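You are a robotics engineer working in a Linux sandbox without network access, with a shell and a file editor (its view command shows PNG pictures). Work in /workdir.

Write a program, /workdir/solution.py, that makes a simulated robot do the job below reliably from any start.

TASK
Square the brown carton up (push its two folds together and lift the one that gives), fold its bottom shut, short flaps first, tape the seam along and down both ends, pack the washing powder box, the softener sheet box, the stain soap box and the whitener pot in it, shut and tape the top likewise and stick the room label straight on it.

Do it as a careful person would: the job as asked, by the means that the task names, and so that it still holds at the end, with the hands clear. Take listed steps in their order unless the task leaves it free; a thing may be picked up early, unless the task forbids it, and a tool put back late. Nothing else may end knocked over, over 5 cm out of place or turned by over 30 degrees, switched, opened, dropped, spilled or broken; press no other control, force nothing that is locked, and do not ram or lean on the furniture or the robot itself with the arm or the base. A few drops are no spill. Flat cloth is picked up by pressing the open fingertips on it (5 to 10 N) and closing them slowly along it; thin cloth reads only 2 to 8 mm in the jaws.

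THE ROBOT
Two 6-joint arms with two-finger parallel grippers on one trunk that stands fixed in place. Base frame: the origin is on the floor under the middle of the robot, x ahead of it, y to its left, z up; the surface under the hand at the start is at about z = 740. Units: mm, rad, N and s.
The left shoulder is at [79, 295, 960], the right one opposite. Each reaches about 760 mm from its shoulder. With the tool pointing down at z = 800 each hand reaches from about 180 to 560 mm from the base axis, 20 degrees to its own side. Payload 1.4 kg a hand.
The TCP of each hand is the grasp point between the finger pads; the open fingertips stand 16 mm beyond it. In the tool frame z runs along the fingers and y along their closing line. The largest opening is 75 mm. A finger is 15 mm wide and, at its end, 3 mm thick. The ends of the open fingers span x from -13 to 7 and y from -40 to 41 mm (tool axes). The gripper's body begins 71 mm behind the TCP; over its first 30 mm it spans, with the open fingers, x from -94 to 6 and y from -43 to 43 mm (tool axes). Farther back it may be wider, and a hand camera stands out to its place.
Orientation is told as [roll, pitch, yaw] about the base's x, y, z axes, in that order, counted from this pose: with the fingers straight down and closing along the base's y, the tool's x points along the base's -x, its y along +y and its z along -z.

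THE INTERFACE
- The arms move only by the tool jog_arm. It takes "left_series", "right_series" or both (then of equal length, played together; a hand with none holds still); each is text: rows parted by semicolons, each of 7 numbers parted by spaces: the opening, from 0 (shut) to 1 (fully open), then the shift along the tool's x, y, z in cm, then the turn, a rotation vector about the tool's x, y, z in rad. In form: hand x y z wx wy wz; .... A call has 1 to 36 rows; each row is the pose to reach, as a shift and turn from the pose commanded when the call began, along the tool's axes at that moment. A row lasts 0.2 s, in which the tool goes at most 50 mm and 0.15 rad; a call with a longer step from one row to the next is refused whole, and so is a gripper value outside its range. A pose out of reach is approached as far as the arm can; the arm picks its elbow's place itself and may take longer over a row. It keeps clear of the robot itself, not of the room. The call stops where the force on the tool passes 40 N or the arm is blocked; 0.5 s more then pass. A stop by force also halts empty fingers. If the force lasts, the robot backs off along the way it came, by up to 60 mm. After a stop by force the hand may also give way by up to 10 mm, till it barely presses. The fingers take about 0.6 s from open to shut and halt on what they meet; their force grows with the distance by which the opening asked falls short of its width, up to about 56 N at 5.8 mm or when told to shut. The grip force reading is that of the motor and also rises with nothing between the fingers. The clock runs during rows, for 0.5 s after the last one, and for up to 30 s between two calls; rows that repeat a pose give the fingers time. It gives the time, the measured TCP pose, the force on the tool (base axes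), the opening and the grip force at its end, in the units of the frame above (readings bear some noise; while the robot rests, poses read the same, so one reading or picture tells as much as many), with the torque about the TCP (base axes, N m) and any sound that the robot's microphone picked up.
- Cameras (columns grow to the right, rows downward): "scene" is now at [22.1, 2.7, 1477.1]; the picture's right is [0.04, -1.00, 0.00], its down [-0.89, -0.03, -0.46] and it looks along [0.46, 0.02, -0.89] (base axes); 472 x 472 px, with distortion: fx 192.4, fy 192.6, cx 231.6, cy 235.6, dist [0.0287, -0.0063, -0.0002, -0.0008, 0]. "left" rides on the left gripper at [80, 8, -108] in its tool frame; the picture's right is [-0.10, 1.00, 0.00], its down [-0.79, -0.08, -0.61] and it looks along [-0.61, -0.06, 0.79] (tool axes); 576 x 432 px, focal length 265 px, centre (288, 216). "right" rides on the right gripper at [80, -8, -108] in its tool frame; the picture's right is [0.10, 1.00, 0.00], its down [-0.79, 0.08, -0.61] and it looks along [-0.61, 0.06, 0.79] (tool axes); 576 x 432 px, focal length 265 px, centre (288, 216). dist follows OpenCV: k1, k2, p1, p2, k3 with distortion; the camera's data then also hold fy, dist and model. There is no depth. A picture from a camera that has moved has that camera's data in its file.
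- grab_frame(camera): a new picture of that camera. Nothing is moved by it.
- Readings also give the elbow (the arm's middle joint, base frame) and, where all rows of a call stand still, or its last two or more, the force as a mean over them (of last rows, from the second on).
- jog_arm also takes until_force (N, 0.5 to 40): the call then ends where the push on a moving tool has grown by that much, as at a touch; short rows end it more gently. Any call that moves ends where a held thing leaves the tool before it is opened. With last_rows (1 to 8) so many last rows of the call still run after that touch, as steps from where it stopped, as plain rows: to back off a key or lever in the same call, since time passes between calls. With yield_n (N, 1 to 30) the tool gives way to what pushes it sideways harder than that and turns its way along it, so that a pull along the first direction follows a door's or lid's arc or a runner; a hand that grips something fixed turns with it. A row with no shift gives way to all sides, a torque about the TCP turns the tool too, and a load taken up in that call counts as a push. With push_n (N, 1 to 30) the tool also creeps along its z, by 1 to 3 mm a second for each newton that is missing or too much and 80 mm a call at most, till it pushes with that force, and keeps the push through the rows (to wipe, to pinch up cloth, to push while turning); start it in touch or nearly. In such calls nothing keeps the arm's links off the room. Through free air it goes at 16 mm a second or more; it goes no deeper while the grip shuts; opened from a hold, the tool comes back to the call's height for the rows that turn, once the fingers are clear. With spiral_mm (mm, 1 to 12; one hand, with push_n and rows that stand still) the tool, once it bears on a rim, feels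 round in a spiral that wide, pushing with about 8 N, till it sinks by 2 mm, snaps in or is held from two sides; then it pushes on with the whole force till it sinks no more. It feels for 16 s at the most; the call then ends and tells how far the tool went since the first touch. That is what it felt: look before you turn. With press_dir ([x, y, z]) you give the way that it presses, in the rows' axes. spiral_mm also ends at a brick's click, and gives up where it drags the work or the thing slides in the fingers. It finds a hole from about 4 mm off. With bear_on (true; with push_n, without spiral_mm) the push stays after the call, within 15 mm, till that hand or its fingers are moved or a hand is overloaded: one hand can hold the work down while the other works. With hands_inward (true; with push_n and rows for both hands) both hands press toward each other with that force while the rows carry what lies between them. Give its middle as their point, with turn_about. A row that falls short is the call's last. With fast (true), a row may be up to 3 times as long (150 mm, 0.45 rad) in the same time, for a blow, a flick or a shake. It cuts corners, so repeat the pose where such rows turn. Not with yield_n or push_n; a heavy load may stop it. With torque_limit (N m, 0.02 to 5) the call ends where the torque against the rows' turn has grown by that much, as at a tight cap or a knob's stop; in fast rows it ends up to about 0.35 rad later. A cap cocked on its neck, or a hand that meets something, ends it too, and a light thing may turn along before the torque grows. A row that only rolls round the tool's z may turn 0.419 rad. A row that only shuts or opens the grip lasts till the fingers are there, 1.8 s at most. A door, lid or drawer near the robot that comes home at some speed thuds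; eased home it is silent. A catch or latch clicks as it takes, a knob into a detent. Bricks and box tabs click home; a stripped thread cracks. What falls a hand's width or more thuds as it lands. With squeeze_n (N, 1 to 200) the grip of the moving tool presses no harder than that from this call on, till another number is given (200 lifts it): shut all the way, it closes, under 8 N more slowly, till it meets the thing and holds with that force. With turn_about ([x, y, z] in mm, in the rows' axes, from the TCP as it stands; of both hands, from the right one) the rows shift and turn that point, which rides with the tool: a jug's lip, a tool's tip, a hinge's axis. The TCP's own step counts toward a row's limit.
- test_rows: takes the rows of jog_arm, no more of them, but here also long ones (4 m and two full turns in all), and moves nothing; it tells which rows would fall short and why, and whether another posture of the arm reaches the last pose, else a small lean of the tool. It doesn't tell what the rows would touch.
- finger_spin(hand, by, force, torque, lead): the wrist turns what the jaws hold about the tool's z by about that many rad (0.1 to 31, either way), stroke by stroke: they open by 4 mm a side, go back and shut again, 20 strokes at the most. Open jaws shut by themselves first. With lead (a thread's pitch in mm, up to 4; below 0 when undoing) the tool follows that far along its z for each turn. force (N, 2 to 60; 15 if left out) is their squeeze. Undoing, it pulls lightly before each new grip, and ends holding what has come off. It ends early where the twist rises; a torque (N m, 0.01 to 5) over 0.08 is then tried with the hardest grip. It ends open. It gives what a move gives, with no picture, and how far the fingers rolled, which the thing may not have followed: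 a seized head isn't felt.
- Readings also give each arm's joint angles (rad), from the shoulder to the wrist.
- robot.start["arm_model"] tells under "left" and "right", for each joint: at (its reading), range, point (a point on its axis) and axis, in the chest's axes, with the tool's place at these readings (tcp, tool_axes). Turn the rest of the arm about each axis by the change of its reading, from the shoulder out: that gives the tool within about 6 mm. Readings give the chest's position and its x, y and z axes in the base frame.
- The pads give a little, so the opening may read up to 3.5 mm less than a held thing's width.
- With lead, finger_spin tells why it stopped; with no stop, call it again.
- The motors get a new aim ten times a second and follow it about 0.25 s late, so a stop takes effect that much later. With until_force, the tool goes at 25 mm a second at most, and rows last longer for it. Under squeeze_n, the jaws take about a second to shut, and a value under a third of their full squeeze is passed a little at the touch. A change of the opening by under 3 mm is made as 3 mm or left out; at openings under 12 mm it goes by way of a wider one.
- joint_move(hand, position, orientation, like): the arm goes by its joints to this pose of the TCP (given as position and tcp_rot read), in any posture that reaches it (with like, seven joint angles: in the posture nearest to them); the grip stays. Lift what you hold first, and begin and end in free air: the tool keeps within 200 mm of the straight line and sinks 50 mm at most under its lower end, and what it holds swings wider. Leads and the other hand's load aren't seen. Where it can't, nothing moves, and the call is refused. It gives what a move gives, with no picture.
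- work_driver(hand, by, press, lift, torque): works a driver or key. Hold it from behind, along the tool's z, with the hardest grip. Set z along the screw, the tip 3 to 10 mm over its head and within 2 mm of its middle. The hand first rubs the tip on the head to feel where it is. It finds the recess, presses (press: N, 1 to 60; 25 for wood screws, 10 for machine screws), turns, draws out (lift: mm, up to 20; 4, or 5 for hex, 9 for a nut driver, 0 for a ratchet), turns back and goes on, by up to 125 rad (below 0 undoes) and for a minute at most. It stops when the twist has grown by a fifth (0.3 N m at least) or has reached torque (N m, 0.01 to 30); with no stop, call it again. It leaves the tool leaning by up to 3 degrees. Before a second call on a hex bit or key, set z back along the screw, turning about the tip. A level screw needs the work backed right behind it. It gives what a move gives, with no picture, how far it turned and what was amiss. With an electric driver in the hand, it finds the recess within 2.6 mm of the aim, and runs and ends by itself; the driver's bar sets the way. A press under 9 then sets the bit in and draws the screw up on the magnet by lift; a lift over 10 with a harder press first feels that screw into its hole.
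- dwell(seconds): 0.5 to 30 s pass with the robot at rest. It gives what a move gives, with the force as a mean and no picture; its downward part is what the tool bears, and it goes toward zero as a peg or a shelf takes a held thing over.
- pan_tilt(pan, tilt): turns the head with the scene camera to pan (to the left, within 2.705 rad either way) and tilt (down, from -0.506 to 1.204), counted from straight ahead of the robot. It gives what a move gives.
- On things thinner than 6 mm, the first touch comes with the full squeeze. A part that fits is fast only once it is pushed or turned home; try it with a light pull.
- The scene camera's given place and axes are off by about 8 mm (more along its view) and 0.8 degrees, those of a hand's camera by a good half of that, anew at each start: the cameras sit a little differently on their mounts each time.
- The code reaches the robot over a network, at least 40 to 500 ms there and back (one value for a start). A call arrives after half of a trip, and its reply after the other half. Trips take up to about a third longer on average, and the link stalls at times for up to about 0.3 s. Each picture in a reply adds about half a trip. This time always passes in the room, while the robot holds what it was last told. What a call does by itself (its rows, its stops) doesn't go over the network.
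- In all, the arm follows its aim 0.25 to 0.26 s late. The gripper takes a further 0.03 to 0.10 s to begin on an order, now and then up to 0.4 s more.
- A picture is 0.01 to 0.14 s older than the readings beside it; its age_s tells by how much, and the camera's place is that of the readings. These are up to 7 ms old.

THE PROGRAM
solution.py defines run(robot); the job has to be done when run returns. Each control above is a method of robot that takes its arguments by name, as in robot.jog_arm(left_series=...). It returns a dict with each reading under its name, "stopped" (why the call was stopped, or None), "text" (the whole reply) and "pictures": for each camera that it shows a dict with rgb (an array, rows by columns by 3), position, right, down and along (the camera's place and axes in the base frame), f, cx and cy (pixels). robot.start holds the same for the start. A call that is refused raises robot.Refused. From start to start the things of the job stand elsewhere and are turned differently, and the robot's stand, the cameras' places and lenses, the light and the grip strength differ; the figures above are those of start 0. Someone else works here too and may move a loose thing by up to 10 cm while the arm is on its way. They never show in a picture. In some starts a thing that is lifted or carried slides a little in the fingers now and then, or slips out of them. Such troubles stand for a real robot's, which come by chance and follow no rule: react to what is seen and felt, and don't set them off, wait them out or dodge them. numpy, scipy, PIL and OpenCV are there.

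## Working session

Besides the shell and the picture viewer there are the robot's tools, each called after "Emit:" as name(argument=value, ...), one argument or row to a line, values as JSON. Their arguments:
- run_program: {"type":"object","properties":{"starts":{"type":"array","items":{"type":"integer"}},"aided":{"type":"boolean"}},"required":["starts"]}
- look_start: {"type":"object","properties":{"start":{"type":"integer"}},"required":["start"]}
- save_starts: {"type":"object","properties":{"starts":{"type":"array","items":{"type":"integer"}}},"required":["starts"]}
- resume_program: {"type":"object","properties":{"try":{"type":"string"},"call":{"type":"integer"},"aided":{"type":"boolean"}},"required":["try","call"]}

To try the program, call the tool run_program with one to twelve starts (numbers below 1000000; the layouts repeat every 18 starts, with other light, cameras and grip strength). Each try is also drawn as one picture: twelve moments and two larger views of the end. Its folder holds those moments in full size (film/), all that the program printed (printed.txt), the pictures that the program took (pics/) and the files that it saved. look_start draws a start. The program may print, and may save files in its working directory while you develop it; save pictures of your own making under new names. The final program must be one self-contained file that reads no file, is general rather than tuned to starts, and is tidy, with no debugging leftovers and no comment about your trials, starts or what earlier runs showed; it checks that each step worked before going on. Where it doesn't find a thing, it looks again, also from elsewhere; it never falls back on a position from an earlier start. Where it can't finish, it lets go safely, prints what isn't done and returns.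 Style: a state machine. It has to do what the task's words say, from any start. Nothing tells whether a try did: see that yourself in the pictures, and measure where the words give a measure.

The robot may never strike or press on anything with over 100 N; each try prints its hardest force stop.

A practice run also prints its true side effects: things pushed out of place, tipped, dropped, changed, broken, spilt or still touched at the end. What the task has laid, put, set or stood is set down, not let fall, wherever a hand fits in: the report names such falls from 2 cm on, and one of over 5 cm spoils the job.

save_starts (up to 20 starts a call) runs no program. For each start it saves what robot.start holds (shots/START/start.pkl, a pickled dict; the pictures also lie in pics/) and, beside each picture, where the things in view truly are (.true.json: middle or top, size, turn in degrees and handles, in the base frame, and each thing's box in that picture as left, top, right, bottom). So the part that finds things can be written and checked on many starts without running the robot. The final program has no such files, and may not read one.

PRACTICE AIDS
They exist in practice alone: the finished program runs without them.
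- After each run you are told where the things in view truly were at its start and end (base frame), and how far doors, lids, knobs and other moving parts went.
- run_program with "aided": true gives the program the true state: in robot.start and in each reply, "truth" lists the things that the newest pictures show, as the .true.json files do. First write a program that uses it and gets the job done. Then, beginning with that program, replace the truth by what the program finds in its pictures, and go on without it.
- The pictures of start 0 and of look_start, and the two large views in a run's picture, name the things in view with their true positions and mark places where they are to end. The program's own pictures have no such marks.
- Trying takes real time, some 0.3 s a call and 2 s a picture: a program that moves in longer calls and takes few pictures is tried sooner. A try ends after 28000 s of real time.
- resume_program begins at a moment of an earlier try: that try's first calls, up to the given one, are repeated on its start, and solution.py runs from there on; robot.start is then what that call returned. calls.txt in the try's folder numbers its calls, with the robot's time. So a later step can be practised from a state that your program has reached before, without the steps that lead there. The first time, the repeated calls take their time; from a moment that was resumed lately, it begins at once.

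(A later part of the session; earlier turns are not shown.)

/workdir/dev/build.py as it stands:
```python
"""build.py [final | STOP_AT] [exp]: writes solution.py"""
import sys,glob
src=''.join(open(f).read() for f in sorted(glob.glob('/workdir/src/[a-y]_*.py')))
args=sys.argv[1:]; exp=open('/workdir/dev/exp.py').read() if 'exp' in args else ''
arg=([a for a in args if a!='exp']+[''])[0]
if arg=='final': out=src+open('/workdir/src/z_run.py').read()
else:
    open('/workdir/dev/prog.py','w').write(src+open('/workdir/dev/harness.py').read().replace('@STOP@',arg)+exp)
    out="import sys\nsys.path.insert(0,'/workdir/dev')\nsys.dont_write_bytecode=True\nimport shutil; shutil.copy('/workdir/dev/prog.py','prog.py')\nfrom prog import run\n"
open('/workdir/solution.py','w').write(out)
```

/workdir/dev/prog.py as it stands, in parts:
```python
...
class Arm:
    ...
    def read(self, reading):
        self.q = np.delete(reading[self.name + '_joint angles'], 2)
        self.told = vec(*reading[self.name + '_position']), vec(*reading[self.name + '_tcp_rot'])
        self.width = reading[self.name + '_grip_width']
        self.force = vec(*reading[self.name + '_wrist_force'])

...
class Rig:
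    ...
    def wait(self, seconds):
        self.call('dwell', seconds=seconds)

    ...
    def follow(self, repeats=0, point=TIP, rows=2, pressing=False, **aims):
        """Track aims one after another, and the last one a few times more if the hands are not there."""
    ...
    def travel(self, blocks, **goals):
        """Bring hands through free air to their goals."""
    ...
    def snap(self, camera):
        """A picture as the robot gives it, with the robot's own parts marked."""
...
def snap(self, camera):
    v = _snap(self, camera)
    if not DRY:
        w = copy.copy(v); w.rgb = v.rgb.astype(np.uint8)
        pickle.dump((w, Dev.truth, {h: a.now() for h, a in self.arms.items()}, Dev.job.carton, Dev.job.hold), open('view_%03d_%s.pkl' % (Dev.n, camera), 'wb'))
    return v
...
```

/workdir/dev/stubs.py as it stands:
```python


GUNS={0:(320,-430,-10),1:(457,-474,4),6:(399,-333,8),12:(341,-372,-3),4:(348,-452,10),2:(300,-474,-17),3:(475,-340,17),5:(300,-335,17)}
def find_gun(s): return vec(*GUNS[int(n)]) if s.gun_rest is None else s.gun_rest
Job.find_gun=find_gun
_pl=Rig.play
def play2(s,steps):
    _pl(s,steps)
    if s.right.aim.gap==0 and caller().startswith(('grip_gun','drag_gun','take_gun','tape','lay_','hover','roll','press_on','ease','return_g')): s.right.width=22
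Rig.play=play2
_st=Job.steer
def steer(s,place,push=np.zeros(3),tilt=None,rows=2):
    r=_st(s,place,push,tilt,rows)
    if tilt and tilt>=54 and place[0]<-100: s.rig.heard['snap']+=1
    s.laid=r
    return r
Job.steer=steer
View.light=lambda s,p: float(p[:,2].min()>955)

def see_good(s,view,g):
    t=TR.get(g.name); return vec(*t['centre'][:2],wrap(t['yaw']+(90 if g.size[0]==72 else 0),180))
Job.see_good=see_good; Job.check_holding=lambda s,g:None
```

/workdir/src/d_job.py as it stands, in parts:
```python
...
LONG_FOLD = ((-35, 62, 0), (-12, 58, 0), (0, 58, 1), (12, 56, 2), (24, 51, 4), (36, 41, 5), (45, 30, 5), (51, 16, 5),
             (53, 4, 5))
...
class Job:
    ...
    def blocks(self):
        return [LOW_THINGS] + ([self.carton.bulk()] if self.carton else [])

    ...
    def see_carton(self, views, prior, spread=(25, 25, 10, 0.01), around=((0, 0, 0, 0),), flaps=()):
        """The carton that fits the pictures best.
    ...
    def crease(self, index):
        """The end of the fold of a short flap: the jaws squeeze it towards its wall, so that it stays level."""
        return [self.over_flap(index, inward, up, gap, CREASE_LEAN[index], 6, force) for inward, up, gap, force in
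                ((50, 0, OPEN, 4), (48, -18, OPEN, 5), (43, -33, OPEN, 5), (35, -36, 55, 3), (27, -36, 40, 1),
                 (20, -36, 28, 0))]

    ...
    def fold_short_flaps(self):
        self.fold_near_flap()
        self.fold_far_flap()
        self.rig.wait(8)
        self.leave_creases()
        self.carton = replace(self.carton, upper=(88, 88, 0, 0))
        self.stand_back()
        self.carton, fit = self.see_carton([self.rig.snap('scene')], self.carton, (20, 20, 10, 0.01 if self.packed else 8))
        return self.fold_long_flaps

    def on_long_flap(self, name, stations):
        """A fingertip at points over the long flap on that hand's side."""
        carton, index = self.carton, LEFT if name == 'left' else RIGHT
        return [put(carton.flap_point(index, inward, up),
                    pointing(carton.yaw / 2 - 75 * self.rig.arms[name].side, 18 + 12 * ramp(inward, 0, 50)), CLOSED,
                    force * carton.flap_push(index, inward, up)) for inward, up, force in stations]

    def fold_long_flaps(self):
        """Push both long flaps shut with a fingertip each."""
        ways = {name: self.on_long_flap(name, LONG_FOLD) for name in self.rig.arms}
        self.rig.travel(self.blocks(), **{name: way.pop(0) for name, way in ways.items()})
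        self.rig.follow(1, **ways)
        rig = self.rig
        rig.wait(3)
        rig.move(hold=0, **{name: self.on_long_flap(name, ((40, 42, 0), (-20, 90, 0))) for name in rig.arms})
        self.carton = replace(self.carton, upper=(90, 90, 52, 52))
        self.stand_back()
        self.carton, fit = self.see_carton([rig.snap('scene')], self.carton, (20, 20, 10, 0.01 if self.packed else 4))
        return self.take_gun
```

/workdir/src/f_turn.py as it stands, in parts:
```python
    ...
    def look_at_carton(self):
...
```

```bash
cd /workdir && cat src/e_tape.py
```

```text
    # ------------------------------------------------------------ the tape gun

    def see_gun(self, views, guess, spread):
        fit = fit_outlines(lambda x: gun_scene(views, lying_gun(*x)), guess, spread,
                           (5, 3, 3) if views[0].from_above else (30, 20, 12, 8, 5, 3))
        return fit.x if fit.good(0.2, 18) else None

    def find_gun(self):
        """Where the gun lies on its side: x, y and yaw."""
        view = self.rig.snap('scene')
        guesses = []
        for points in view.patches(ORANGE, GUN_LEVEL + 24, 3000)[:3]:
            hub = (points.min(0) + points.max(0)) / 2
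            guesses += [np.r_[(hub - rz(yaw) @ HUB)[:2] + (x, y), yaw]
                        for x, y, yaw in grid((-20, 0, 20), (-20, 0, 20), range(-180, 180, 10))]
        if guesses:
            best = best_overlap(lambda x: gun_scene([view], lying_gun(*x))[:1], guesses)
            found = self.see_gun([view], best, (15, 15, 8))
            if found is not None:
                return found
        raise Trouble('the tape gun is not to be seen')

    def grip_gun(self, place, grip):
        """Close the right hand on the gun's handle; gives where the gun lies."""
        rig = self.rig
        above = lying_gun(*place).carry(grip).shifted(75 * UP, gap=OPEN)
        rig.travel(self.blocks(), right=above)
        place = self.see_gun([rig.snap('right')], place, (15, 15, 6))
        if place is None:
            raise Trouble('the tape gun is not where it was')
        aim = replace(lying_gun(*place).carry(grip), gap=60)
        rig.move(pace=25, hold=0, right=aim.shifted(25 * UP))
        rig.follow(2, right=[aim])
        rig.move(rows=4, right=replace(self.right.aim, gap=PINCH))
        if not 18 < self.right.width < 27:
            raise Trouble('the right hand missed the handle')
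        return place

    def let_go_of_gun(self):
        self.right.carry()
        self.hold = None
        aim = replace(self.right.now(), gap=60)
        self.rig.move(rows=3, hold=0, right=aim)
        self.rig.move(pace=25, right=aim.shifted(100 * UP))

    def drag_gun(self, place, goal):
        """Slide and turn the gun on the table."""
        place = self.grip_gun(place, DRAG_GRIP)
        grip = lying_gun(*place).inverse().carry(replace(self.right.now(), gap=PINCH))
        way = [lying_gun(*(place + (goal - place) * t)).carry(grip) for t in np.linspace(0, 1, 9)[1:]]
        self.rig.move(pace=20, hold=0, right=way)
        self.rig.follow(2, right=way[-1:])
        self.let_go_of_gun()

    def see_hold(self, lifted=True):
        """Find how the gun sits in the right hand: how deep while it lies flat, how it has turned when lifted."""
        view, hand = self.rig.snap('right'), self.right.now()
        before = self.hold if lifted else WORK_GRIP.inverse()

        def slid(x):
            turn = from_rotvec(np.radians(x[3:]))
            return before.carry(Aim(HANDLE - turn @ HANDLE + x[:3], turn))

        fit = fit_outlines(lambda x: gun_scene([view], hand.carry(slid(x))), np.zeros(6),
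                           (4, 1, 0.7, 1, 2.5, 2) if lifted else (10, 1, 6, 1, 0.4, 2), (45, 30, 20, 12, 8, 5, 3))
        if not fit.good(0.3, 15):
            raise Trouble('the gun sits badly in the hand')
        self.hold = hold = slid(fit.x)
        self.right.carry(hold.p + GUN_POINTS @ hold.R.T, GUN_WEIGHT, hold.at(20 * EX), hold.at(ROLLER))

    def take_gun(self):
        """Pick up the gun; it is first turned on the table so that the wrist can roll it round the carton."""
        rig = self.rig
        self.park('right')
        place = self.find_gun()
        if self.gun_home is None:
            self.gun_home = place
            x, y = np.clip(place[:2], (330, -470), (390, -430))
            self.gun_rest = vec(x, y, heading(vec(x - 80, y + 245)) + 85)
        if self.right.room(lying_gun(*place).carry(WORK_GRIP), rig.fixed) < 20:
            self.drag_gun(place, self.gun_rest)
            place = self.gun_rest
        self.grip_gun(place, WORK_GRIP)
        self.see_hold(lifted=False)
        rig.move(pace=20, right=self.right.aim.shifted(110 * UP))
        return self.tape_far_end

    def lay_gun_down(self):
        rig = self.rig
        aim = replace(lying_gun(*self.gun_rest).carry(self.hold.inverse()), gap=PINCH)
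        rig.travel(self.blocks(), right=aim.shifted(100 * UP))
        rig.move(pace=20, hold=0, right=aim.shifted(20 * UP))
        rig.move(rows=4, right=replace(aim, load=np.r_[-5 * UP, 0, 0, 0]))
        self.let_go_of_gun()
        return self.return_gun if self.packed else self.tip_over

    def return_gun(self):
        self.drag_gun(self.gun_rest, self.gun_home)
        return None

    # ------------------------------------------------------------ taping

    def roller_at(self, place, push=np.zeros(3), tilt=None):
        """The gun with its roller's axis at a place given from the middle of the seam."""
        carton, (x, _, z) = self.carton, place
        if tilt is None:
            tilt = np.interp(x, (-124, -100, 50, 110, 124), (36, 39, 70, 76, 82)) + max(0, -z) / 10 * (x > 0)
        R, push = carton.R @ ry(tilt) @ rx(90), carton.R @ push
        lever = R @ (ROLLER - HANDLE)
        self.give = np.cross(np.cross(lever, push), lever) / 1000 / GRIP_STIFFNESS
        return put(carton.at(*(place + LID * UP + self.roller_shift)) + self.give, R @ self.hold.R.T, PINCH, push,
                   self.hold.at(ROLLER))

    def roller_now(self):
        place = self.right.now().at(self.hold.at(ROLLER)) - self.give
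        return (place - self.carton.centre) @ self.carton.R - LID * UP - self.roller_shift

    def steer(self, place, push=np.zeros(3), tilt=None, rows=2):
        """One step with the gun, while the left hand takes up its push along the seam."""
        aims, rips = dict(right=self.roller_at(place, push, tilt)), self.rig.heard['rip']
        if self.brace:
            aims['left'] = self.brace(-0.8 * push[0])
            self.left.extra = np.zeros(3)
        self.rig.track(rows=rows, pressing=True, **aims)
        if self.right.width < 15:
            raise Trouble('the gun slipped out of the hand')
        now = self.roller_now()
        if self.rig.heard['rip'] > rips:
            self.laid = now
        return now

    def hover(self, *places):
        """Take the roller through the air."""
        for place in places:
            now = self.steer(vec(*place))
        for _ in range(2):
            if norm(now - places[-1]) > 5:
                now = self.steer(vec(*places[-1]))

    def press_on(self, place, inward):
        self.steer(place, 2.5 * inward)
        self.laid = self.steer(place, TAPE_PRESS * inward, rows=3)
        return self.laid

    def ease(self, back):
        """Take the load off the roller where it is."""
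        self.right.extra = np.zeros(3)
        return self.steer(self.roller_now() + 3 * back, rows=5)

    def roll(self, end, inward):
        """Roll tape on up to the end. It is heard as it goes down; where it is not, the roller is off the seam."""
        way, sidesteps = np.cross(EY, inward), [10, -20, 30, -40]
        left = (end - self.roller_now()) @ way
        for _ in range(40):
            left = max(0, left - (22 if left > 45 else 11))
            now = self.steer(end - left * way, TAPE_PRESS * inward + 1.2 * way)
            if self.rig.heard['snap']:
                raise Trouble('the tape tore')
            if (now - end) @ inward > 25:
                return now
            if (now - self.laid) @ way > 29:
                if not sidesteps:
                    raise Trouble('the tape does not stick')
                left = (end - self.laid) @ way
                self.ease(-way)
                self.roller_shift[1] += sidesteps.pop(0)
                self.hover(end - left * way - 7 * inward)
                self.press_on(end - left * way, inward)
            elif (now - end) @ way > -4:
                return now
        raise Trouble('the roller does not get on')

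    def sight_past_gun(self):
        view, gun = self.rig.snap('scene'), self.right.now().carry(self.hold)
        view.hide([gun.p + GUN_POINTS @ gun.R.T], 3)
        carton, fit = self.see_carton([view], self.carton, (8, 2, 1, 0.01))
        if fit.good(0.4):
            self.carton = carton

    def astride(self, z, gap=38, down=0, ahead=0):
        """The left fingers on both long flaps at the near end."""
        carton = self.carton
        return put(carton.at(-78, 0, LID + z), pointing(carton.yaw - 12 * bool(self.packed), 52), gap,
                   carton.R @ vec(ahead, 0, -down))

    def behind(self, z, down=0, ahead=0):
        """The left fingers on the seam at the far end."""
        carton = self.carton
        return put(carton.at(70, 0, LID + z), pointing(carton.yaw - 75, 50), CLOSED, carton.R @ vec(ahead, 0, -down))

    def tape_far_end(self):
        """Hold the long flaps shut and roll tape up the far end."""
        rig, self.roller_shift = self.rig, np.zeros(3)
        rig.travel(self.blocks(), right=self.roller_at(vec(50, 0, 75)))
        self.see_hold()
        rig.travel(self.blocks(), left=self.astride(80, 60))
        rig.follow(1, left=[self.astride(*station) for station in ((45, 60), (30, 56, 4), (15, 44, 9), (0, 38, 15))],
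                   pressing=True)
        self.carton = replace(self.carton, upper=(90, 90, 90, 90))
        rig.move(hold=0, right=[self.roller_at(vec(END + 24, 0, 30), tilt=74), self.roller_at(vec(END + 24, 0, -20))])
        self.hover((END + 18, 0, -50), (END + 10, 0, -50))
        rig.heard.clear()
        self.brace = lambda ahead: self.astride(0, 38, 15, ahead)
        self.press_on(vec(END, 0, -54), -EX)
        self.roller_shift[0] += np.clip(self.roll(vec(END, 0, -13), -EX)[0] - END, -15, 15)
        self.ease(-UP)
        self.brace = None
        return self.tape_seam

    def tape_seam(self):
        """Roll the tape along the seam, while the left hand changes over to behind the gun."""
        rig = self.rig
        self.hover((END + 5, 0, 2), (END, 0, 18), (100, 0, 19))
        self.roller_shift[2] += np.clip(self.press_on(vec(100, 0, 12), -UP)[2] - 12, -15, 15)
        self.roll(vec(50, 0, 12), -UP)
        rig.move(rows=3, left=[self.astride(0), self.astride(35)])
        rig.move(left=self.astride(45).shifted(190 * EY))
        self.stand_back('left')
        self.roller_shift[2] += self.roll(vec(-66, 0, 12), -UP)[2] - 12
        self.sight_past_gun()
        rig.travel(self.blocks(), left=self.behind(50))
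        rig.follow(1, left=[self.behind(15), self.behind(0, 15)], pressing=True)
        now = self.roll(vec(-98, 0, 12), -UP)
        self.roller_shift[2] += np.clip(now[2] - 12, -6, 6)
        return self.tape_near_end

    def tape_near_end(self):
        """Roll the tape down the near end, and tip the gun forward to cut it."""
        rig = self.rig
        if self.ease(EX)[2] > 0:
            self.hover((-END + 8, 0, 18), (-END - 6, 0, 8), (-END - 7, 0, -13))
        else:
            self.hover((-END - 7, 0, -13))
        self.brace = lambda ahead: self.behind(0, 15, ahead)
        self.press_on(vec(-END, 0, -13), EX)
        self.roll(vec(-END, 0, -54), EX)
        for tilt in range(44, 75, 5):
            self.steer(vec(-END, 0, -54), TAPE_PRESS * EX, tilt)
            if rig.heard['snap']:
                break
        self.right.extra = np.zeros(3)
        self.steer(vec(-END - 3, 0, -50), tilt=tilt, rows=4)
        self.brace = None
        rig.move(hold=0, right=[self.roller_at(vec(-END - 18, 0, -40), tilt=60),
                                self.roller_at(vec(-END - 18, 0, 45), tilt=65)])
        rig.move(left=[self.behind(0), self.behind(60)])
        self.stand_back('left')
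        if not rig.heard['snap']:
            raise Trouble('the tape was not cut')
        return self.lay_gun_down
```

```bash
cd /workdir && cat src/f_turn.py src/g_pack.py dev/harness.py
```

```text
    # ------------------------------------------------------------ turning the carton over

    def look_at_carton(self):
        view = self.rig.snap('scene')
        carton, fit = self.see_carton([view], self.carton, (20, 20, 10, 0.01),
                                      grid((-30, 0, 30), (-30, 0, 30), (-12, 0, 12), [0]))
        if not fit.good(0.35):
            raise Trouble('the carton is not as it should be')
        self.carton = carton
        return view

    def clamp(self, place, yaw, out=0, force=0):
        """The shut fingers of both hands on the long walls. They only hold there if they are nearly level."""
        aims = {}
        for name, arm in self.rig.arms.items():
            side = rz(yaw) @ EY * arm.side
            R = rz(yaw) @ ry(-60) @ frame(vec(0, -arm.side * cos(24), -sin(24)), UP) @ rz(10 * arm.side)
            aims[name] = put(place + side * (SHORT / 2 + 6 + out), R, CLOSED, -force * side)
        return aims

    def tip_over(self):
        """Lift the carton's near end between both hands, and roll it over its far flap onto its far end."""
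        rig = self.rig
        self.park('right')
        self.look_at_carton()
        axle, yaw = vec(-55, 0, -2), self.carton.yaw
        start, edge = self.carton.at(*axle), vec(LONG / 2 + CARD, 0, TABLE - STANDING)
        goal = vec(430, self.spot[1], TABLE + edge[0])
        foot = goal + ry(90) @ edge

        def rolled(angle, lift):
            return self.clamp(foot + ry(angle) @ (axle - edge) + lift * UP, -3, 0, CLAMP_FORCE)

        rig.travel(self.blocks(), **self.clamp(start + 70 * UP, yaw, 60))
        rig.move(hold=0, **self.clamp(start, yaw, 30))
        rig.follow(1, **{name: [aim] for name, aim in self.clamp(start, yaw, 10).items()})
        for aims in (*(self.clamp(start + rise * UP, yaw, 0, CLAMP_FORCE) for rise in (0, 30, 60, 80, 100)),
                     rolled(58, 14), rolled(50, 6), *(rolled(angle, -5) for angle in (54, 63, 72, 81, 90))):
            rig.track(rows=4, pressing=True, **aims)
        end = foot + ry(90) @ (axle - edge)
        rig.move(rows=4, hold=0, **self.clamp(end, -3, 5))
        rig.move(rows=3, hold=0, **self.clamp(end + 10 * UP, -3, 70))
        self.carton = Carton(goal, rz(-3) @ ry(-90), lower=(90, 90, 90, 90))
        self.stand_back()
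        view = self.look_at_carton()
        mouth, top = (self.carton.centre + grid(*axes) @ self.carton.R.T
                      for axes in (((65, 80), (-40, 0, 40), [HEIGHT / 2 + FLAP]), ([LONG / 2], (-50, 50), (0, 50, 100))))
        if view.light(mouth) > 0.6 * view.light(top):
            raise Trouble('the carton did not turn over')
        return self.turn_upright

    def turn_upright(self):
        """Take the carton by its upper flap and set it down on its taped bottom."""
        rig, tube = self.rig, self.carton
        self.take_upper_flap(tube)
        place = self.free_place(vec(420, -20), (10, 40), [(-140, -115, 125, 115)])
        upright = replace(tube, centre=vec(*place, TABLE + LID), R=rz(-15))
        self.swing_up(tube, replace(upright, centre=upright.centre + 35 * UP))
        rig.move(pace=15, right=self.flap_pinch(upright, PINCH))
        self.carton = upright
        self.look_at_carton()
        return self.bend_near_flap_out

    def bend_near_flap_out(self):
        """Bend the near flap outward, so that the hand's camera has room over the carton."""
        rig = self.rig
        rig.travel(self.blocks(), left=self.over_flap(NEAR, 35, 105, CLOSED, -8))
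        rig.move(left=self.over_flap(NEAR, 30, 56, CLOSED, -8), hold=0)
        way = [self.over_flap(NEAR, inward, up, CLOSED, -8, 6, -force) for inward, up, force in
               ((8, 56, 0), (-10, 55, 2), (-26, 49, 3), (-39, 39, 4), (-49, 24, 4), (-54, 6, 4), (-54, -12, 4))]
        rig.follow(left=way, right=self.resisting(self.right, way), repeats=1)
        rig.wait(3)
        rig.move(pace=25, left=[self.over_flap(NEAR, -45, 35, CLOSED, -8), self.over_flap(NEAR, -20, 105, CLOSED, -8)])
        self.carton = replace(self.carton, upper=(-55, 0, 0, 0))
        self.let_go_of_flap()
        self.park('right')
        self.look_into_carton()
        if self.carton.upper[NEAR] > -35:
            raise Trouble('the near flap sprang back')
        return self.pack

    # ------------------------------------------------------------ packing

    def look_into_carton(self):
        """Find the open carton as the left hand sees it."""
        rig = self.rig
        rig.travel(self.blocks(), left=rig.looking(self.left, self.carton.at(-30, 0, 50), tool(0, -15, -25), 330))
        views = [rig.snap('left'), rig.snap('scene')]
        carton, fit = self.see_carton(views, self.carton, (15, 15, 6, 0.01),
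                                      grid((-30, 0, 30), (-30, 0, 30), (-10, 0, 10), [0]), [NEAR])
        if not fit.good(0.3):
            raise Trouble('the open carton is not as it should be')
        self.carton = carton
        return views

    def see_good(self, view, good):
        """Where a good lies in a picture: x, y and yaw, or None."""
        def scene(x):
            pose = good.lying(*x)
            return [(view, placed([good.top()], pose.p, pose.R), (PRINTED, good.colour))]

        length, width, height = good.size
        for points in view.patches(good.colour, TABLE + height, 0.06 * length * width)[:3]:
            guess = np.r_[points.mean(0)[:2], 0]
            for step, turns in ((12, range(-90, 90, 15)), (3, (-8, -4, 0, 4, 8))):
                shifts = np.arange(-3, 4) * step
                guess = best_overlap(scene, guess + grid(shifts, shifts, [0] if good.round else turns))
            fit = fit_outlines(scene, guess, (8, 8, 6), (3, 3) if view.from_above else (10, 6, 4, 3))
            if fit.good(0.4, 6):
                return fit.x
        return None

    def find_good(self, good):
        """Look for a good from above, and if need be with the left hand's camera."""
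        rig = self.rig
        self.park('left')
        view = rig.snap('scene')
        for other in GOODS[len(self.packed):]:
            self.places[other] = self.see_good(view, other)
        for x, y in ((380, 330), (560, 300), (420, 120)):
            if self.places[good] is None:
                rig.travel(self.blocks(), left=rig.looking(self.left, vec(x, y, TABLE), tool(0, -22, -30), 400))
                self.places[good] = self.see_good(rig.snap('left'), good)
        if self.places[good] is None:
            raise Trouble(f'the {good.name} is not to be seen')

    def grip_for(self, good, place):
        """The hold across a good that the arm reaches and that leans most nearly as it must in the carton."""
        blocks = self.rig.fixed + [TABLE_TOP, self.carton.bulk()]
        for other, spot in self.places.items():
            if other not in (good, *self.packed) and spot is not None:
                pose = other.lying(*spot)
                blocks.append(Block(pose.p, pose.R, vec(*other.size) / 2))
        tips = good.lying(*place).at(UP * (good.size[2] / 2 - (22 if good.round else 16)))
        options = []
        for turn, lean, roll in grid(range(0, 360, 20 if good.round else 180), range(-47, 24, 5), (0, -8, 8, -16, 16)):
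            Y = rz(place[2] + turn)
            aim = put(tips + Y @ EX * (good.size[0] - good.size[1]) / 5, Y @ tool(roll, lean),
                      min(OPEN, good.size[1] + 22))
            options.append((abs(lean - PACK_LEAN) + 2 * abs(roll) + abs(wrap(place[2] + turn + 20)) / 30, aim))
        for _, aim in sorted(options, key=lambda option: option[0]):
            if min(self.left.room(aim.shifted(rise * UP), blocks[:len(blocks) if rise else 4]) - least
                   for rise, least in ((0, 4), (25, 4), (70, 10))) > 0:
                return aim
        raise Trouble(f'the {good.name} is out of reach')

    def pick_good(self, good):
        """Take a good from where it lies; gives its pose in the hand."""
        rig = self.rig
        if self.places.get(good) is None:
            self.find_good(good)
        for _ in range(3):
            guess = self.places[good]
            aim = self.grip_for(good, guess)
            looks = [aim.shifted(rise * UP + aim.R @ vec(back, 0, -25), gap=OPEN)
                     for rise, back in ((70, 22), (85, 10), (100, 0))]
            rig.travel(self.blocks(), left=max(looks, key=lambda look: min(20, self.left.room(look, rig.fixed))))
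            place = self.places[good] = self.see_good(rig.snap('left'), good)
            if place is None:
                raise Trouble(f'the {good.name} is not where it was')
            if norm(place[:2] - guess[:2]) < 25 and abs(wrap(place[2] - guess[2], 180)) < 20:
                break
        aim = self.grip_for(good, place)
        rig.move(pace=25, hold=0, left=aim.shifted(35 * UP))
        rig.follow(2, left=[aim.shifted(25 * UP), aim])
        rig.grip(self.left, GOODS_SQUEEZE)
        hand, pose = self.left.now(), good.lying(*place)
        ahead = np.cross(hand.R[:, 1], UP)
        hold = hand.inverse().carry(Aim(pose.p, frame(np.cross(ahead, hand.R[:, 1]), ahead)))
        hold.p[1] = 0
        self.left.carry(hold.p + good.corners() @ hold.R.T, 1.0, hold.p)
        self.places[good] = None
        self.check_holding(good)
        rig.move(pace=20, left=self.left.aim.shifted(70 * UP))
        self.check_holding(good)
        return hold

    def check_holding(self, good):
        if abs(self.left.width - good.size[1] + 1) > 6:
            raise Trouble(f'the {good.name} is not in the hand')

    def pack(self):
        """Put the next good into the carton: two lie side by side in its middle, and the other two on them."""
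        rig, good = self.rig, GOODS[len(self.packed)]
        hold = self.pick_good(good)
        carton, (aside, under) = self.carton, good.seat
        lean = np.clip(np.degrees(np.arcsin(hold.R[0, 2])), -12 - under / 6, -7)

        def over(rise, gap=PINCH, press=0):
            high = ramp(rise + under, 90, 225)
            R = carton.R @ rx(np.sign(aside) * 12) @ tool(0, lean + (-30 - lean) * high)
            foot = carton.at(-2 - 35 * high, aside * (1 - 0.6 * ramp(rise, 45, 100)),
                             under + rise - FLOOR)
            depth = (R @ hold.p)[2] - (self.left.carried @ R.T)[:, 2].min()
            return put(foot + depth * UP, R, gap, -press * UP, hold.p)

        rig.travel(self.blocks(), left=over(225 - under))
        self.check_holding(good)
        rig.move(pace=25, hold=0, left=[over(160 - under), over(100)])
        rig.follow(1, left=[over(70), over(45)])
        rig.follow(left=[over(22, press=0.5), over(8, press=1), over(0, press=3)], rows=3, pressing=True)
        self.check_holding(good)
        way_out = [over(rise, good.size[1] + 9) for rise in (0, 45, 100, 160 - under, 225 - under)]
        self.left.carry()
        self.packed.append(good)
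        rig.move(rows=3, left=replace(self.left.now(), gap=way_out[0].gap))
        rig.move(pace=25, hold=0, left=way_out[1:])
        self.look_into_carton()
        return self.pack if len(self.packed) < len(GOODS) else self.shut_top

    def shut_top(self):
        """Take hold of the far flap again, and fold the top like the bottom."""
        rig, self.pinched_at = self.rig, 10
        self.stand_back('left')
        rig.travel([LOW_THINGS] + self.carton.panels(), right=self.flap_pinch(self.carton, 60, 85, 8))
        rig.move(pace=20, hold=0, right=self.flap_pinch(self.carton, 60, 30, 8))
        rig.follow(1, right=[self.flap_pinch(self.carton, 60, 0, 8)])
        self.pinch_flap()
        self.look_into_carton()
        return self.fold_short_flaps

# ================================================================ practice harness
import glob, os, pickle, sys, time, traceback
np.set_printoptions(precision=1, suppress=True, linewidth=220)
DRY = bool(os.environ.get('DRY'))
STOP_AT = os.environ.get('STOP_AT') or '@STOP@'
LOG = None
def log(*a):
    print(*a, file=LOG, flush=True)
class Dev:
    loud = not os.environ.get('FROM')
    n = 0; truth = []; pics = 0; job = None; clock = 0; reply = None; step = ''; data = []
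def T(name):
    for t in Dev.truth:
        if t['name'] in (name, 'brown carton ' + name): return t
def carton_text():
    o = []; head = ''
    for t in Dev.truth:
        n = t['name']
        if n.startswith('brown carton ') and 'now' in t:
            k = ''.join(w[0] if w != 'bottom' else 'B' for w in n.split()[2:]); v = t['now']
            if k == 'bw': k, v = 'lw', 180 - v
            if k == 'rw': k = 'lw'
            if abs(v) > 2.5 and not any(x.startswith(k + '=') for x in o): o.append('%s=%d' % (k, v))
    f, b, l, r = T('brown carton'), T('back wall'), T('left wall'), T('right wall')
    if f and b: head = 'mid(%d,%d,%d)' % tuple((vec(*f['centre']) + vec(*b['centre'])) / 2)
    elif l and r: head = 'mid(%d,%d,%d)' % tuple((vec(*l['centre']) + vec(*r['centre'])) / 2)
    else: head = ' '.join('%s(%d,%d,%d)' % (k, *t['centre']) for k, t in zip('FBLR', (f, b, l, r)) if t)
    if f: head += ' y%d t%d' % (f['yaw'], f['tilt'])
    return head + ' ' + ' '.join(sorted(o))
def true_gun(model):
    t = T('red tape gun')
    if not t or 'handles' not in t: return None
    from scipy.optimize import least_squares
    c, h = vec(*t['centre']), vec(*t['handles'][0])
    def f(w):
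        R = from_rotvec(w) @ model.R
        return np.r_[c + R @ vec(-93, -17.5, 0) - h, 2 * (np.degrees(np.arccos(np.clip(R[2, 2], -1, 1))) - t['tilt']), w * 3]
    return Aim(c, from_rotvec(least_squares(f, np.zeros(3)).x) @ model.R)
def ints(v): return str(np.round(v).astype(int).tolist()).replace(' ', '')
def pushed(arm, point):
    places, axes, p, R = chain(arm.side, arm.q + arm.offset); now = Aim(p, R)
    tau = STIFFNESS * (joints_for(arm.side, *arm.sent)[0] - arm.q - arm.friction * arm.way) - (axes * np.cross(now.at(arm.weight_at) - places, arm.weight * UP)).sum(1) / 1000
    J = np.cross(axes, now.at(point) - places) / 1000; w = 1 / (STIFFNESS * arm.friction)
    return np.linalg.lstsq(np.vstack([J * w[:, None], np.eye(3) / 10]), np.r_[tau * w, 0, 0, 0], rcond=None)[0]
def gun_text():
    job = Dev.job; arm = job.right; g = arm.now().carry(job.hold); t = true_gun(g); C = job.carton; a = arm.aim.carry(job.hold)
    loc = lambda p: (p - C.centre) @ C.R - LID * UP
    s = 'G%s b%.0f roll%.0f f%s' % (ints(job.roller_now()), np.degrees(np.arctan2(-g.R[2, 0], g.R[2, 1])), -np.degrees(np.arcsin((t or g).R[2, 2])), ints(pushed(arm, job.hold.at(ROLLER)) @ C.R))
    if t: s += ' true%s' % ints(loc(t.at(ROLLER)))
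    return s
def caller():
    for f in traceback.extract_stack()[::-1]:
        if f.name in vars(Job) and f.name not in ('steer',) and not f.name.startswith('_'): return '%s:%d' % (f.name[:9], f.lineno)
    return 'exp'
_call = Rig.call
def call(self, control, **a):
    r = _call(self, control, **a); Dev.n += 1
    if 'truth' in r: Dev.truth = r['truth']
    if 'left_position' in r: Dev.reply = {k: v for k, v in r.items() if k not in ('pictures', 'truth')}; Dev.clock = r.get('clock', 0)
    extra = [l[:140] for l in r['text'].split('\n') if not l.startswith(('stops so far', 'clock', 'left_', 'right_', 'left joints', 'right joints', 'chest', 'head'))]
    if control == 'jog_arm' and not DRY: Dev.pending = True
    Dev.last = control, [h for h in self.arms if h + '_series' in a], extra
    if control != 'jog_arm' and control != 'grab_frame' and not DRY: log(Dev.n, caller(), control, a.get('camera', ''), carton_text() if control == 'dwell' else '')
    elif extra and not DRY: log('  #', Dev.n, extra)
    return r
Rig.call = call
_play = Rig.play
def play(self, steps):
    if DRY: dry_check(self, steps)
    try: _play(self, steps)
    finally:
        if not DRY:
            for h in steps[0]:
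                a = self.arms[h]; Dev.data.append((Dev.n, caller(), h, joints_for(a.side, *a.sent)[0], a.q.copy(), a.way.copy(), a.friction.copy(), a.aim.load.copy(), a.weight, a.force.copy(), len(steps)))
        if not DRY and not caller().startswith(('calibrate', 'park', 'stand_bac')):
            o = []
            for h in steps[0]:
                arm = self.arms[h]; n, a = arm.now(), arm.aim
                o.append('%s%s e%s r%.0f w%.0f F%.0f' % (h[0], np.round(n.at(TIP)).astype(int).tolist(), np.round(n.at(TIP) - a.at(TIP)).astype(int).tolist(), np.degrees(norm(to_rotvec(n.R @ a.R.T))), arm.width, norm(arm.force)))
            if Dev.job.hold is not None and 'right' in steps[0]: o[-1 if list(steps[0])[-1] == 'right' else 0] = gun_text()
            log(Dev.n, caller(), *[x.replace(', ', ',') for x in o], carton_text())
Rig.play = play
def dry_check(rig, steps):
    job = Dev.job; o = []
    for h in steps[0]:
        arm = rig.arms[h]; m = [joints_for(arm.side, s[h].p, s[h].R)[1] for s in steps]; r = [min((b.distance(B[:, :3]) - B[:, 3]).min() for b in rig.fixed) for B in (arm.balls(s[h]) for s in steps)]
        if min(m) < .06: i = int(np.argmin(m)); o.append('%s ik %.2f@%d/%d %s' % (h[0], min(m), i, len(m), np.round(joints_for(arm.side, steps[i][h].p, steps[i][h].R)[0], 2).tolist()))
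        if min(r) < 10: o.append('%s room %d' % (h[0], min(r)))
        if job.carton and os.environ.get('BOX'):
            r = [min((b.distance(B[:, :3]) - B[:, 3]).min() for b in job.carton.panels()[6:]) for B in (arm.balls(s[h]) for s in steps)]
            if min(r) < 10: o.append('%s box %d' % (h[0], min(r)))
    cur = {h: a.aim for h, a in rig.arms.items()}
    aa = min(ball_gap(*(rig.arms[h].balls({**cur, **s}[h]) for h in cur)) for s in steps[::2] + steps[-1:])
    if aa < 55: o.append('arms %d' % aa)
    if o and Dev.loud: print('   ', caller(), '; '.join(o))
_snap = Rig.snap
def snap(self, camera):
    v = _snap(self, camera)
    if not DRY:
        w = copy.copy(v); w.rgb = v.rgb.astype(np.uint8)
        pickle.dump((w, Dev.truth, {h: a.now() for h, a in self.arms.items()}, Dev.job.carton, Dev.job.hold), open('view_%03d_%s.pkl' % (Dev.n, camera), 'wb'))
    return v
Rig.snap = snap
_plan = Rig.plan
def plan(self, goals, blocks):
    r = _plan(self, goals, blocks)
    if r[0] < 0: (print if DRY else log)('    plan', caller(), list(goals), 'spare %.0f' % r[0])
    return r
Rig.plan = plan
_fit = fit_outlines
def fit_outlines(scene, guess, *a, **k):
    if DRY: return Fit(np.array(guess, float), 100, 100)
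    f = _fit(scene, guess, *a, **k); Dev.pics += 1; ims = []
    for view, faces, _ in scene(f.x)[:3]:
        im = cv2.resize(view.rgb[..., ::-1].astype(np.uint8), None, fx=2, fy=2, interpolation=cv2.INTER_CUBIC); P = view.project(np.vstack(faces)) * 2 + .5
        for q in faces: cv2.polylines(im, [np.int32((view.project(q) * 2 + .5) * 8)], True, (0, 255, 0), 1, cv2.LINE_AA, 3)
        c = np.clip((P.min(0) + P.max(0)) / 2, 0, im.shape[1::-1]); r = int(np.clip(np.ptp(P, axis=0).max() / 2 + 40, 110, 500))
        ims.append(cv2.resize(cv2.getRectSubPix(im, (2 * r, 2 * r), tuple(map(float, c))), (400, 400), interpolation=cv2.INTER_AREA))
    cv2.imwrite('fit_%03d_%02d_%s.jpg' % (Dev.n, Dev.pics, caller().split(':')[0]), np.hstack(ims))
    log('   fit', caller(), f.x[:33], f.matched, '/', f.expected, carton_text()); return f
_see = Job.see_carton
def see_carton(self, *a, **k):
    c, f = _see(self, *a, **k)
    if not DRY: log('   seen', c.centre, 'yaw %.1f corner %.1f' % (heading(c.R[:, 1]) - 90, c.corner), ints(c.upper), goods_text() if self.packed else '')
    return c, f
Job.see_carton = see_carton
def goods_text(): return ' '.join('%s%s%s' % (t['name'][:4], ints(vec(*t['centre'])), 'y%dt%d' % (t['yaw'], t.get('tilt', 0))) for t in Dev.truth if t['name'] in [g.name for g in GOODS])
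_sg = Job.see_good
def see_good(self, view, good):
    x = _sg(self, view, good); t = T(good.name); log('   good', good.name[:4], x, t and (t['centre'], t['yaw'])); return x
Job.see_good = see_good
def signature(r): return np.r_[r['clock'], r['left_joint angles'], r['right_joint angles']]
def run(robot):
    global LOG
    LOG = open('log.txt', 'w'); job = Dev.job = Job(robot); name = 'get_ready'; Dev.truth = robot.start.get('truth', [])
    if robot.start.get('clock', 0) > 1:
        sig = signature(robot.start); found = []
        for f in glob.glob('/workdir/runs/*/ck_*.sig'):
            s = np.loadtxt(f); found.append((abs(s - sig)[1:].max() + abs(s - sig)[0] / 100, -os.path.getmtime(f), f))
        d, _, f = min(found); print('resume', f[14:], round(d, 3))
        name, Dev.n, state, rig = pickle.load(open(f[:-4] + '.pkl', 'rb')); rig['robot'] = robot
        job.rig.__dict__.update(rig); state = {k: v for k, v in state.items() if k in vars(job)}; job.__dict__.update(state); [(a.read(robot.start), a.__dict__.setdefault('extra', np.zeros(3)), a.__dict__.setdefault('work_point', None)) for a in job.rig.arms.values()]; job.left, job.right = job.rig.left, job.rig.right
        if isinstance(job.rig.heard, list): job.rig.heard = Counter(); name = {'tape_seam': 'tape_far_end'}.get(name, name)
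    step = getattr(job, name); t0 = time.time(); marks = []
    while step and step.__name__ != STOP_AT:
        Dev.loud |= step.__name__ == os.environ.get('FROM')
        log('==', Dev.n, step.__name__, 'clock %.0f' % Dev.clock); marks.append('%s@%d' % (step.__name__, Dev.n))
        try: step = job.advance(step) if hasattr(job, 'advance') else step()
        except Trouble as t: print('TROUBLE', Dev.n, step.__name__, t, carton_text()); log('TROUBLE', t); break
        if step and Dev.reply and not DRY:
            f = 'ck_%03d_%s' % (Dev.n, step.__name__); np.savetxt(f + '.sig', signature(Dev.reply))
            pickle.dump((step.__name__, Dev.n, {k: v for k, v in vars(job).items() if k not in ('rig', 'left', 'right', 'brace')}, {k: v for k, v in vars(job.rig).items() if k != 'robot'}), open(f + '.pkl', 'wb'))
    if not DRY: pickle.dump(Dev.data, open('data.pkl', 'wb'))
    print(' '.join(marks), 'end@%d' % Dev.n, 'clock %.0f real %.0f' % (Dev.clock, time.time() - t0), carton_text())
```

```bash
cd /workdir && python - <<'EOF'
import re
p='src/d_job.py'; s=open(p).read()
s=s.replace("""                 (20, -36, 28, 0))]""","""                 (18, -36, 25, 0))]""")
s=s.replace("""        self.carton, fit = self.see_carton([self.rig.snap('scene')], self.carton, (20, 20, 10, 0.01 if self.packed else 8))
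        return self.fold_long_flaps""","""        self.look_at_carton(8)
        return self.fold_long_flaps""")
s=s.replace("""        ways = {name: self.on_long_flap(name, LONG_FOLD) for name in self.rig.arms}
        self.rig.travel(self.blocks(), **{name: way.pop(0) for name, way in ways.items()})
        self.rig.follow(1, **ways)
        rig = self.rig
        rig.wait(3)
""","""        rig = self.rig
        ways = {name: self.on_long_flap(name, LONG_FOLD) for name in rig.arms}
        rig.travel(self.blocks(), **{name: way.pop(0) for name, way in ways.items()})
        rig.follow(1, **ways)
        rig.wait(3)
""")
s=s.replace("""        self.carton, fit = self.see_carton([rig.snap('scene')], self.carton, (20, 20, 10, 0.01 if self.packed else 4))
        return self.take_gun""","""        self.look_at_carton(4)
        return self.take_gun""")
open(p,'w').write(s)
p='src/f_turn.py'; s=open(p).read()
s=s.replace("""    def look_at_carton(self):
        view = self.rig.snap('scene')
        carton, fit = self.see_carton([view], self.carton, (20, 20, 10, 0.01),
""","""    def look_at_carton(self, skew=0.01):
        view = self.rig.snap('scene')
        carton, fit = self.see_carton([view], self.carton, (20, 20, 10, 0.01 if self.packed else skew),
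""")
open(p,'w').write(s)
EOF
python dev/build.py && FROM=pack python dev/dry2.py 4
```

```text
    plan take_uppe:1240 ['right'] spare -2
    fold_long:1379 arms 42
    fold_long:1379 arms 30
    fold_long:1379 arms 26
    fold_long:1381 arms 53
    hover:1521 r room 2
    hover:1521 r room 5
    tape_seam:1602 arms 53
get_ready@0 calibrate@5 place_flat@39 open_carton@48 stand_up@74 square_up@81 fold_short_flaps@91 fold_long_flaps@125 take_gun@138 tape_far_end@156 tape_seam@175 tape_near_end@201 lay_gun_down@218 tip_over@224 turn_upright@245 bend_near_flap_out@252 pack@269 pack@291 pack@310 pack@329 shut_top@348 fold_short_flaps@356 fold_long_flaps@394 take_gun@407 tape_far_end@415 tape_seam@433 tape_near_end@459 lay_gun_down@476 return_gun@482 end@492 clock 948 real 11  
```

Emit:
resume_program(
  try="104_start4",
  call=285,
  aided=true,
)

```text
start 4: the program ran to its end; ended at 820 s after 171 calls; force stops 0; side effects: none; picture: runs/106_start4/film.png
truly, at the start (base frame, mm): brown carton middle [338.0, -48.0, 742.0], turned -110.0 degrees; washing powder box middle [328.0, 229.0, 760.0], turned 9.0 degrees; brown carton inside top [299.0, -34.0, 818.0], turned -110.0 degrees; softener sheet box middle [315.0, 313.0, 757.0], turned 9.0 degrees; stain soap box middle [259.0, 397.0, 757.0], turned 9.0 degrees; whitener pot middle [344.0, 410.0, 764.0], turned 9.0 degrees; room label middle [580.0, -457.0, 815.0], turned -79.0 degrees; brown carton left wall middle [350.0, -15.0, 748.0], turned to 2.0 degrees (shut 90.0, open 0.0); brown carton back wall middle [287.0, -189.0, 751.0], turned to 178.0 degrees (shut 90.0, open 0.0); brown carton front bottom flap middle [257.0, -19.0, 742.0], turned to 0.0 degrees (shut 90.0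, open 0.0); brown carton left bottom flap middle [273.0, 13.0, 748.0], turned to 0.0 degrees (shut 90.0, open 0.0); brown carton front top flap middle [419.0, -78.0, 742.0], turned to 0.0 degrees (shut 90.0, open 0.0); brown carton left top flap middle [428.0, -43.0, 748.0], turned to 0.0 degrees (shut 90.0, open 0.0); brown carton back bottom flap middle [206.0, -160.0, 751.0], turned to 0.0 degrees (shut 90.0, open 0.0); brown carton back top flap middle [368.0, -219.0, 751.0], turned to 0.0 degrees (shut 90.0, open 0.0); goods tray middle [315.0, 316.0, 746.0], turned 9.0 degrees
truly, at the end (base frame, mm): brown carton middle [424.0, 45.0, 790.0], turned -19.0 degrees; washing powder box middle [416.0, 5.0, 763.0], turned -24.0 degrees; brown carton inside top [398.0, -27.0, 748.0], turned -19.0 degrees; softener sheet box middle [386.0, -61.0, 760.0], turned -19.0 degrees; stain soap box middle [396.0, -61.0, 786.0], turned 70.0 degrees; whitener pot middle [413.0, 5.0, 799.0], turned 9.0 degrees; goods tray middle [315.0, 316.0, 746.0], turned 9.0 degrees; brown carton front top flap middle [414.0, 17.0, 862.0], turned to 51.6 degrees (shut 90.0, open 0.0); brown carton left top flap middle [330.0, -3.0, 832.0], turned to 92.5 degrees (shut 90.0, open 0.0); brown carton back top flap middle [385.0, -72.0, 862.0], turned to 51.0 degrees (shut 90.0, open 0.0); brown carton left wall middle [294.0, 10.0, 790.0], turned to 89.0 degrees (shut 90.0, open 0.0); brown carton right top flap middle [469.0, -53.0, 832.0], turned to 93.1 degrees (shut 90.0, open 0.0); brown carton front bottom flap middle [411.0, 9.0, 742.0], turned to 90.0 degrees (shut 90.0, open 0.0); brown carton left bottom flap middle [330.0, -3.0, 745.0], turned to 89.7 degrees (shut 90.0, open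 0.0); brown carton back wall middle [375.0, -100.0, 790.0], turned to 91.0 degrees (shut 90.0, open 0.0); brown carton right wall middle [505.0, -65.0, 790.0], turned to 89.0 degrees (shut 90.0, open 0.0)
truly, parts that move: brown carton left wall turns from 90 (shut) to 0 (open) degrees: 2 at the start, 2 to 135 on the way, 89 at the end; brown carton back wall turns from 90 (shut) to 0 (open) degrees: 178 at the start, 45 to 178 on the way, 91 at the end; brown carton front bottom flap turns from 90 (shut) to 0 (open) degrees: 0 at the start, -11.5 to 90.4 on the way, 90 at the end; brown carton left bottom flap turns from 90 (shut) to 0 (open) degrees: 0 at the start, -18 to 144.8 on the way, 89.7 at the end; brown carton front top flap turns from 90 (shut) to 0 (open) degrees: 0 at the start, -0.9 to 90.4 on the way, 51.6 at the end; brown carton left top flap turns from 90 (shut) to 0 (open) degrees: 0 at the start, -100.6 to 153.1 on the way, 92.5 at the end; brown carton back bottom flap turns from 90 (shut) to 0 (open) degrees: 0 at the start, -2.8 to 90.4 on the way, 90 at the end; brown carton back top flap turns from 90 (shut) to 0 (open) degrees: 0 at the start, 0 to 90 on the way, 51 at the end
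resume 104_start4/ck_285_pack.sig 0.005
TROUBLE 456 tape_far_end the gun sits badly in the hand mid(399,-27,790) y-19 t90 btf=51 fBf=90 ftf=51 lBf=89 ltf=92 lw=89 rtf=93
pack@285 pack@310 pack@331 pack@353 shut_top@373 fold_short_flaps@382 fold_long_flaps@426 take_gun@440 tape_far_end@452 end@456 clock 820 real 443 mid(399,-27,790) y-19 t90 btf=51 fBf=90 ftf=51 lBf=89 ltf=92 lw=89 rtf=93
```

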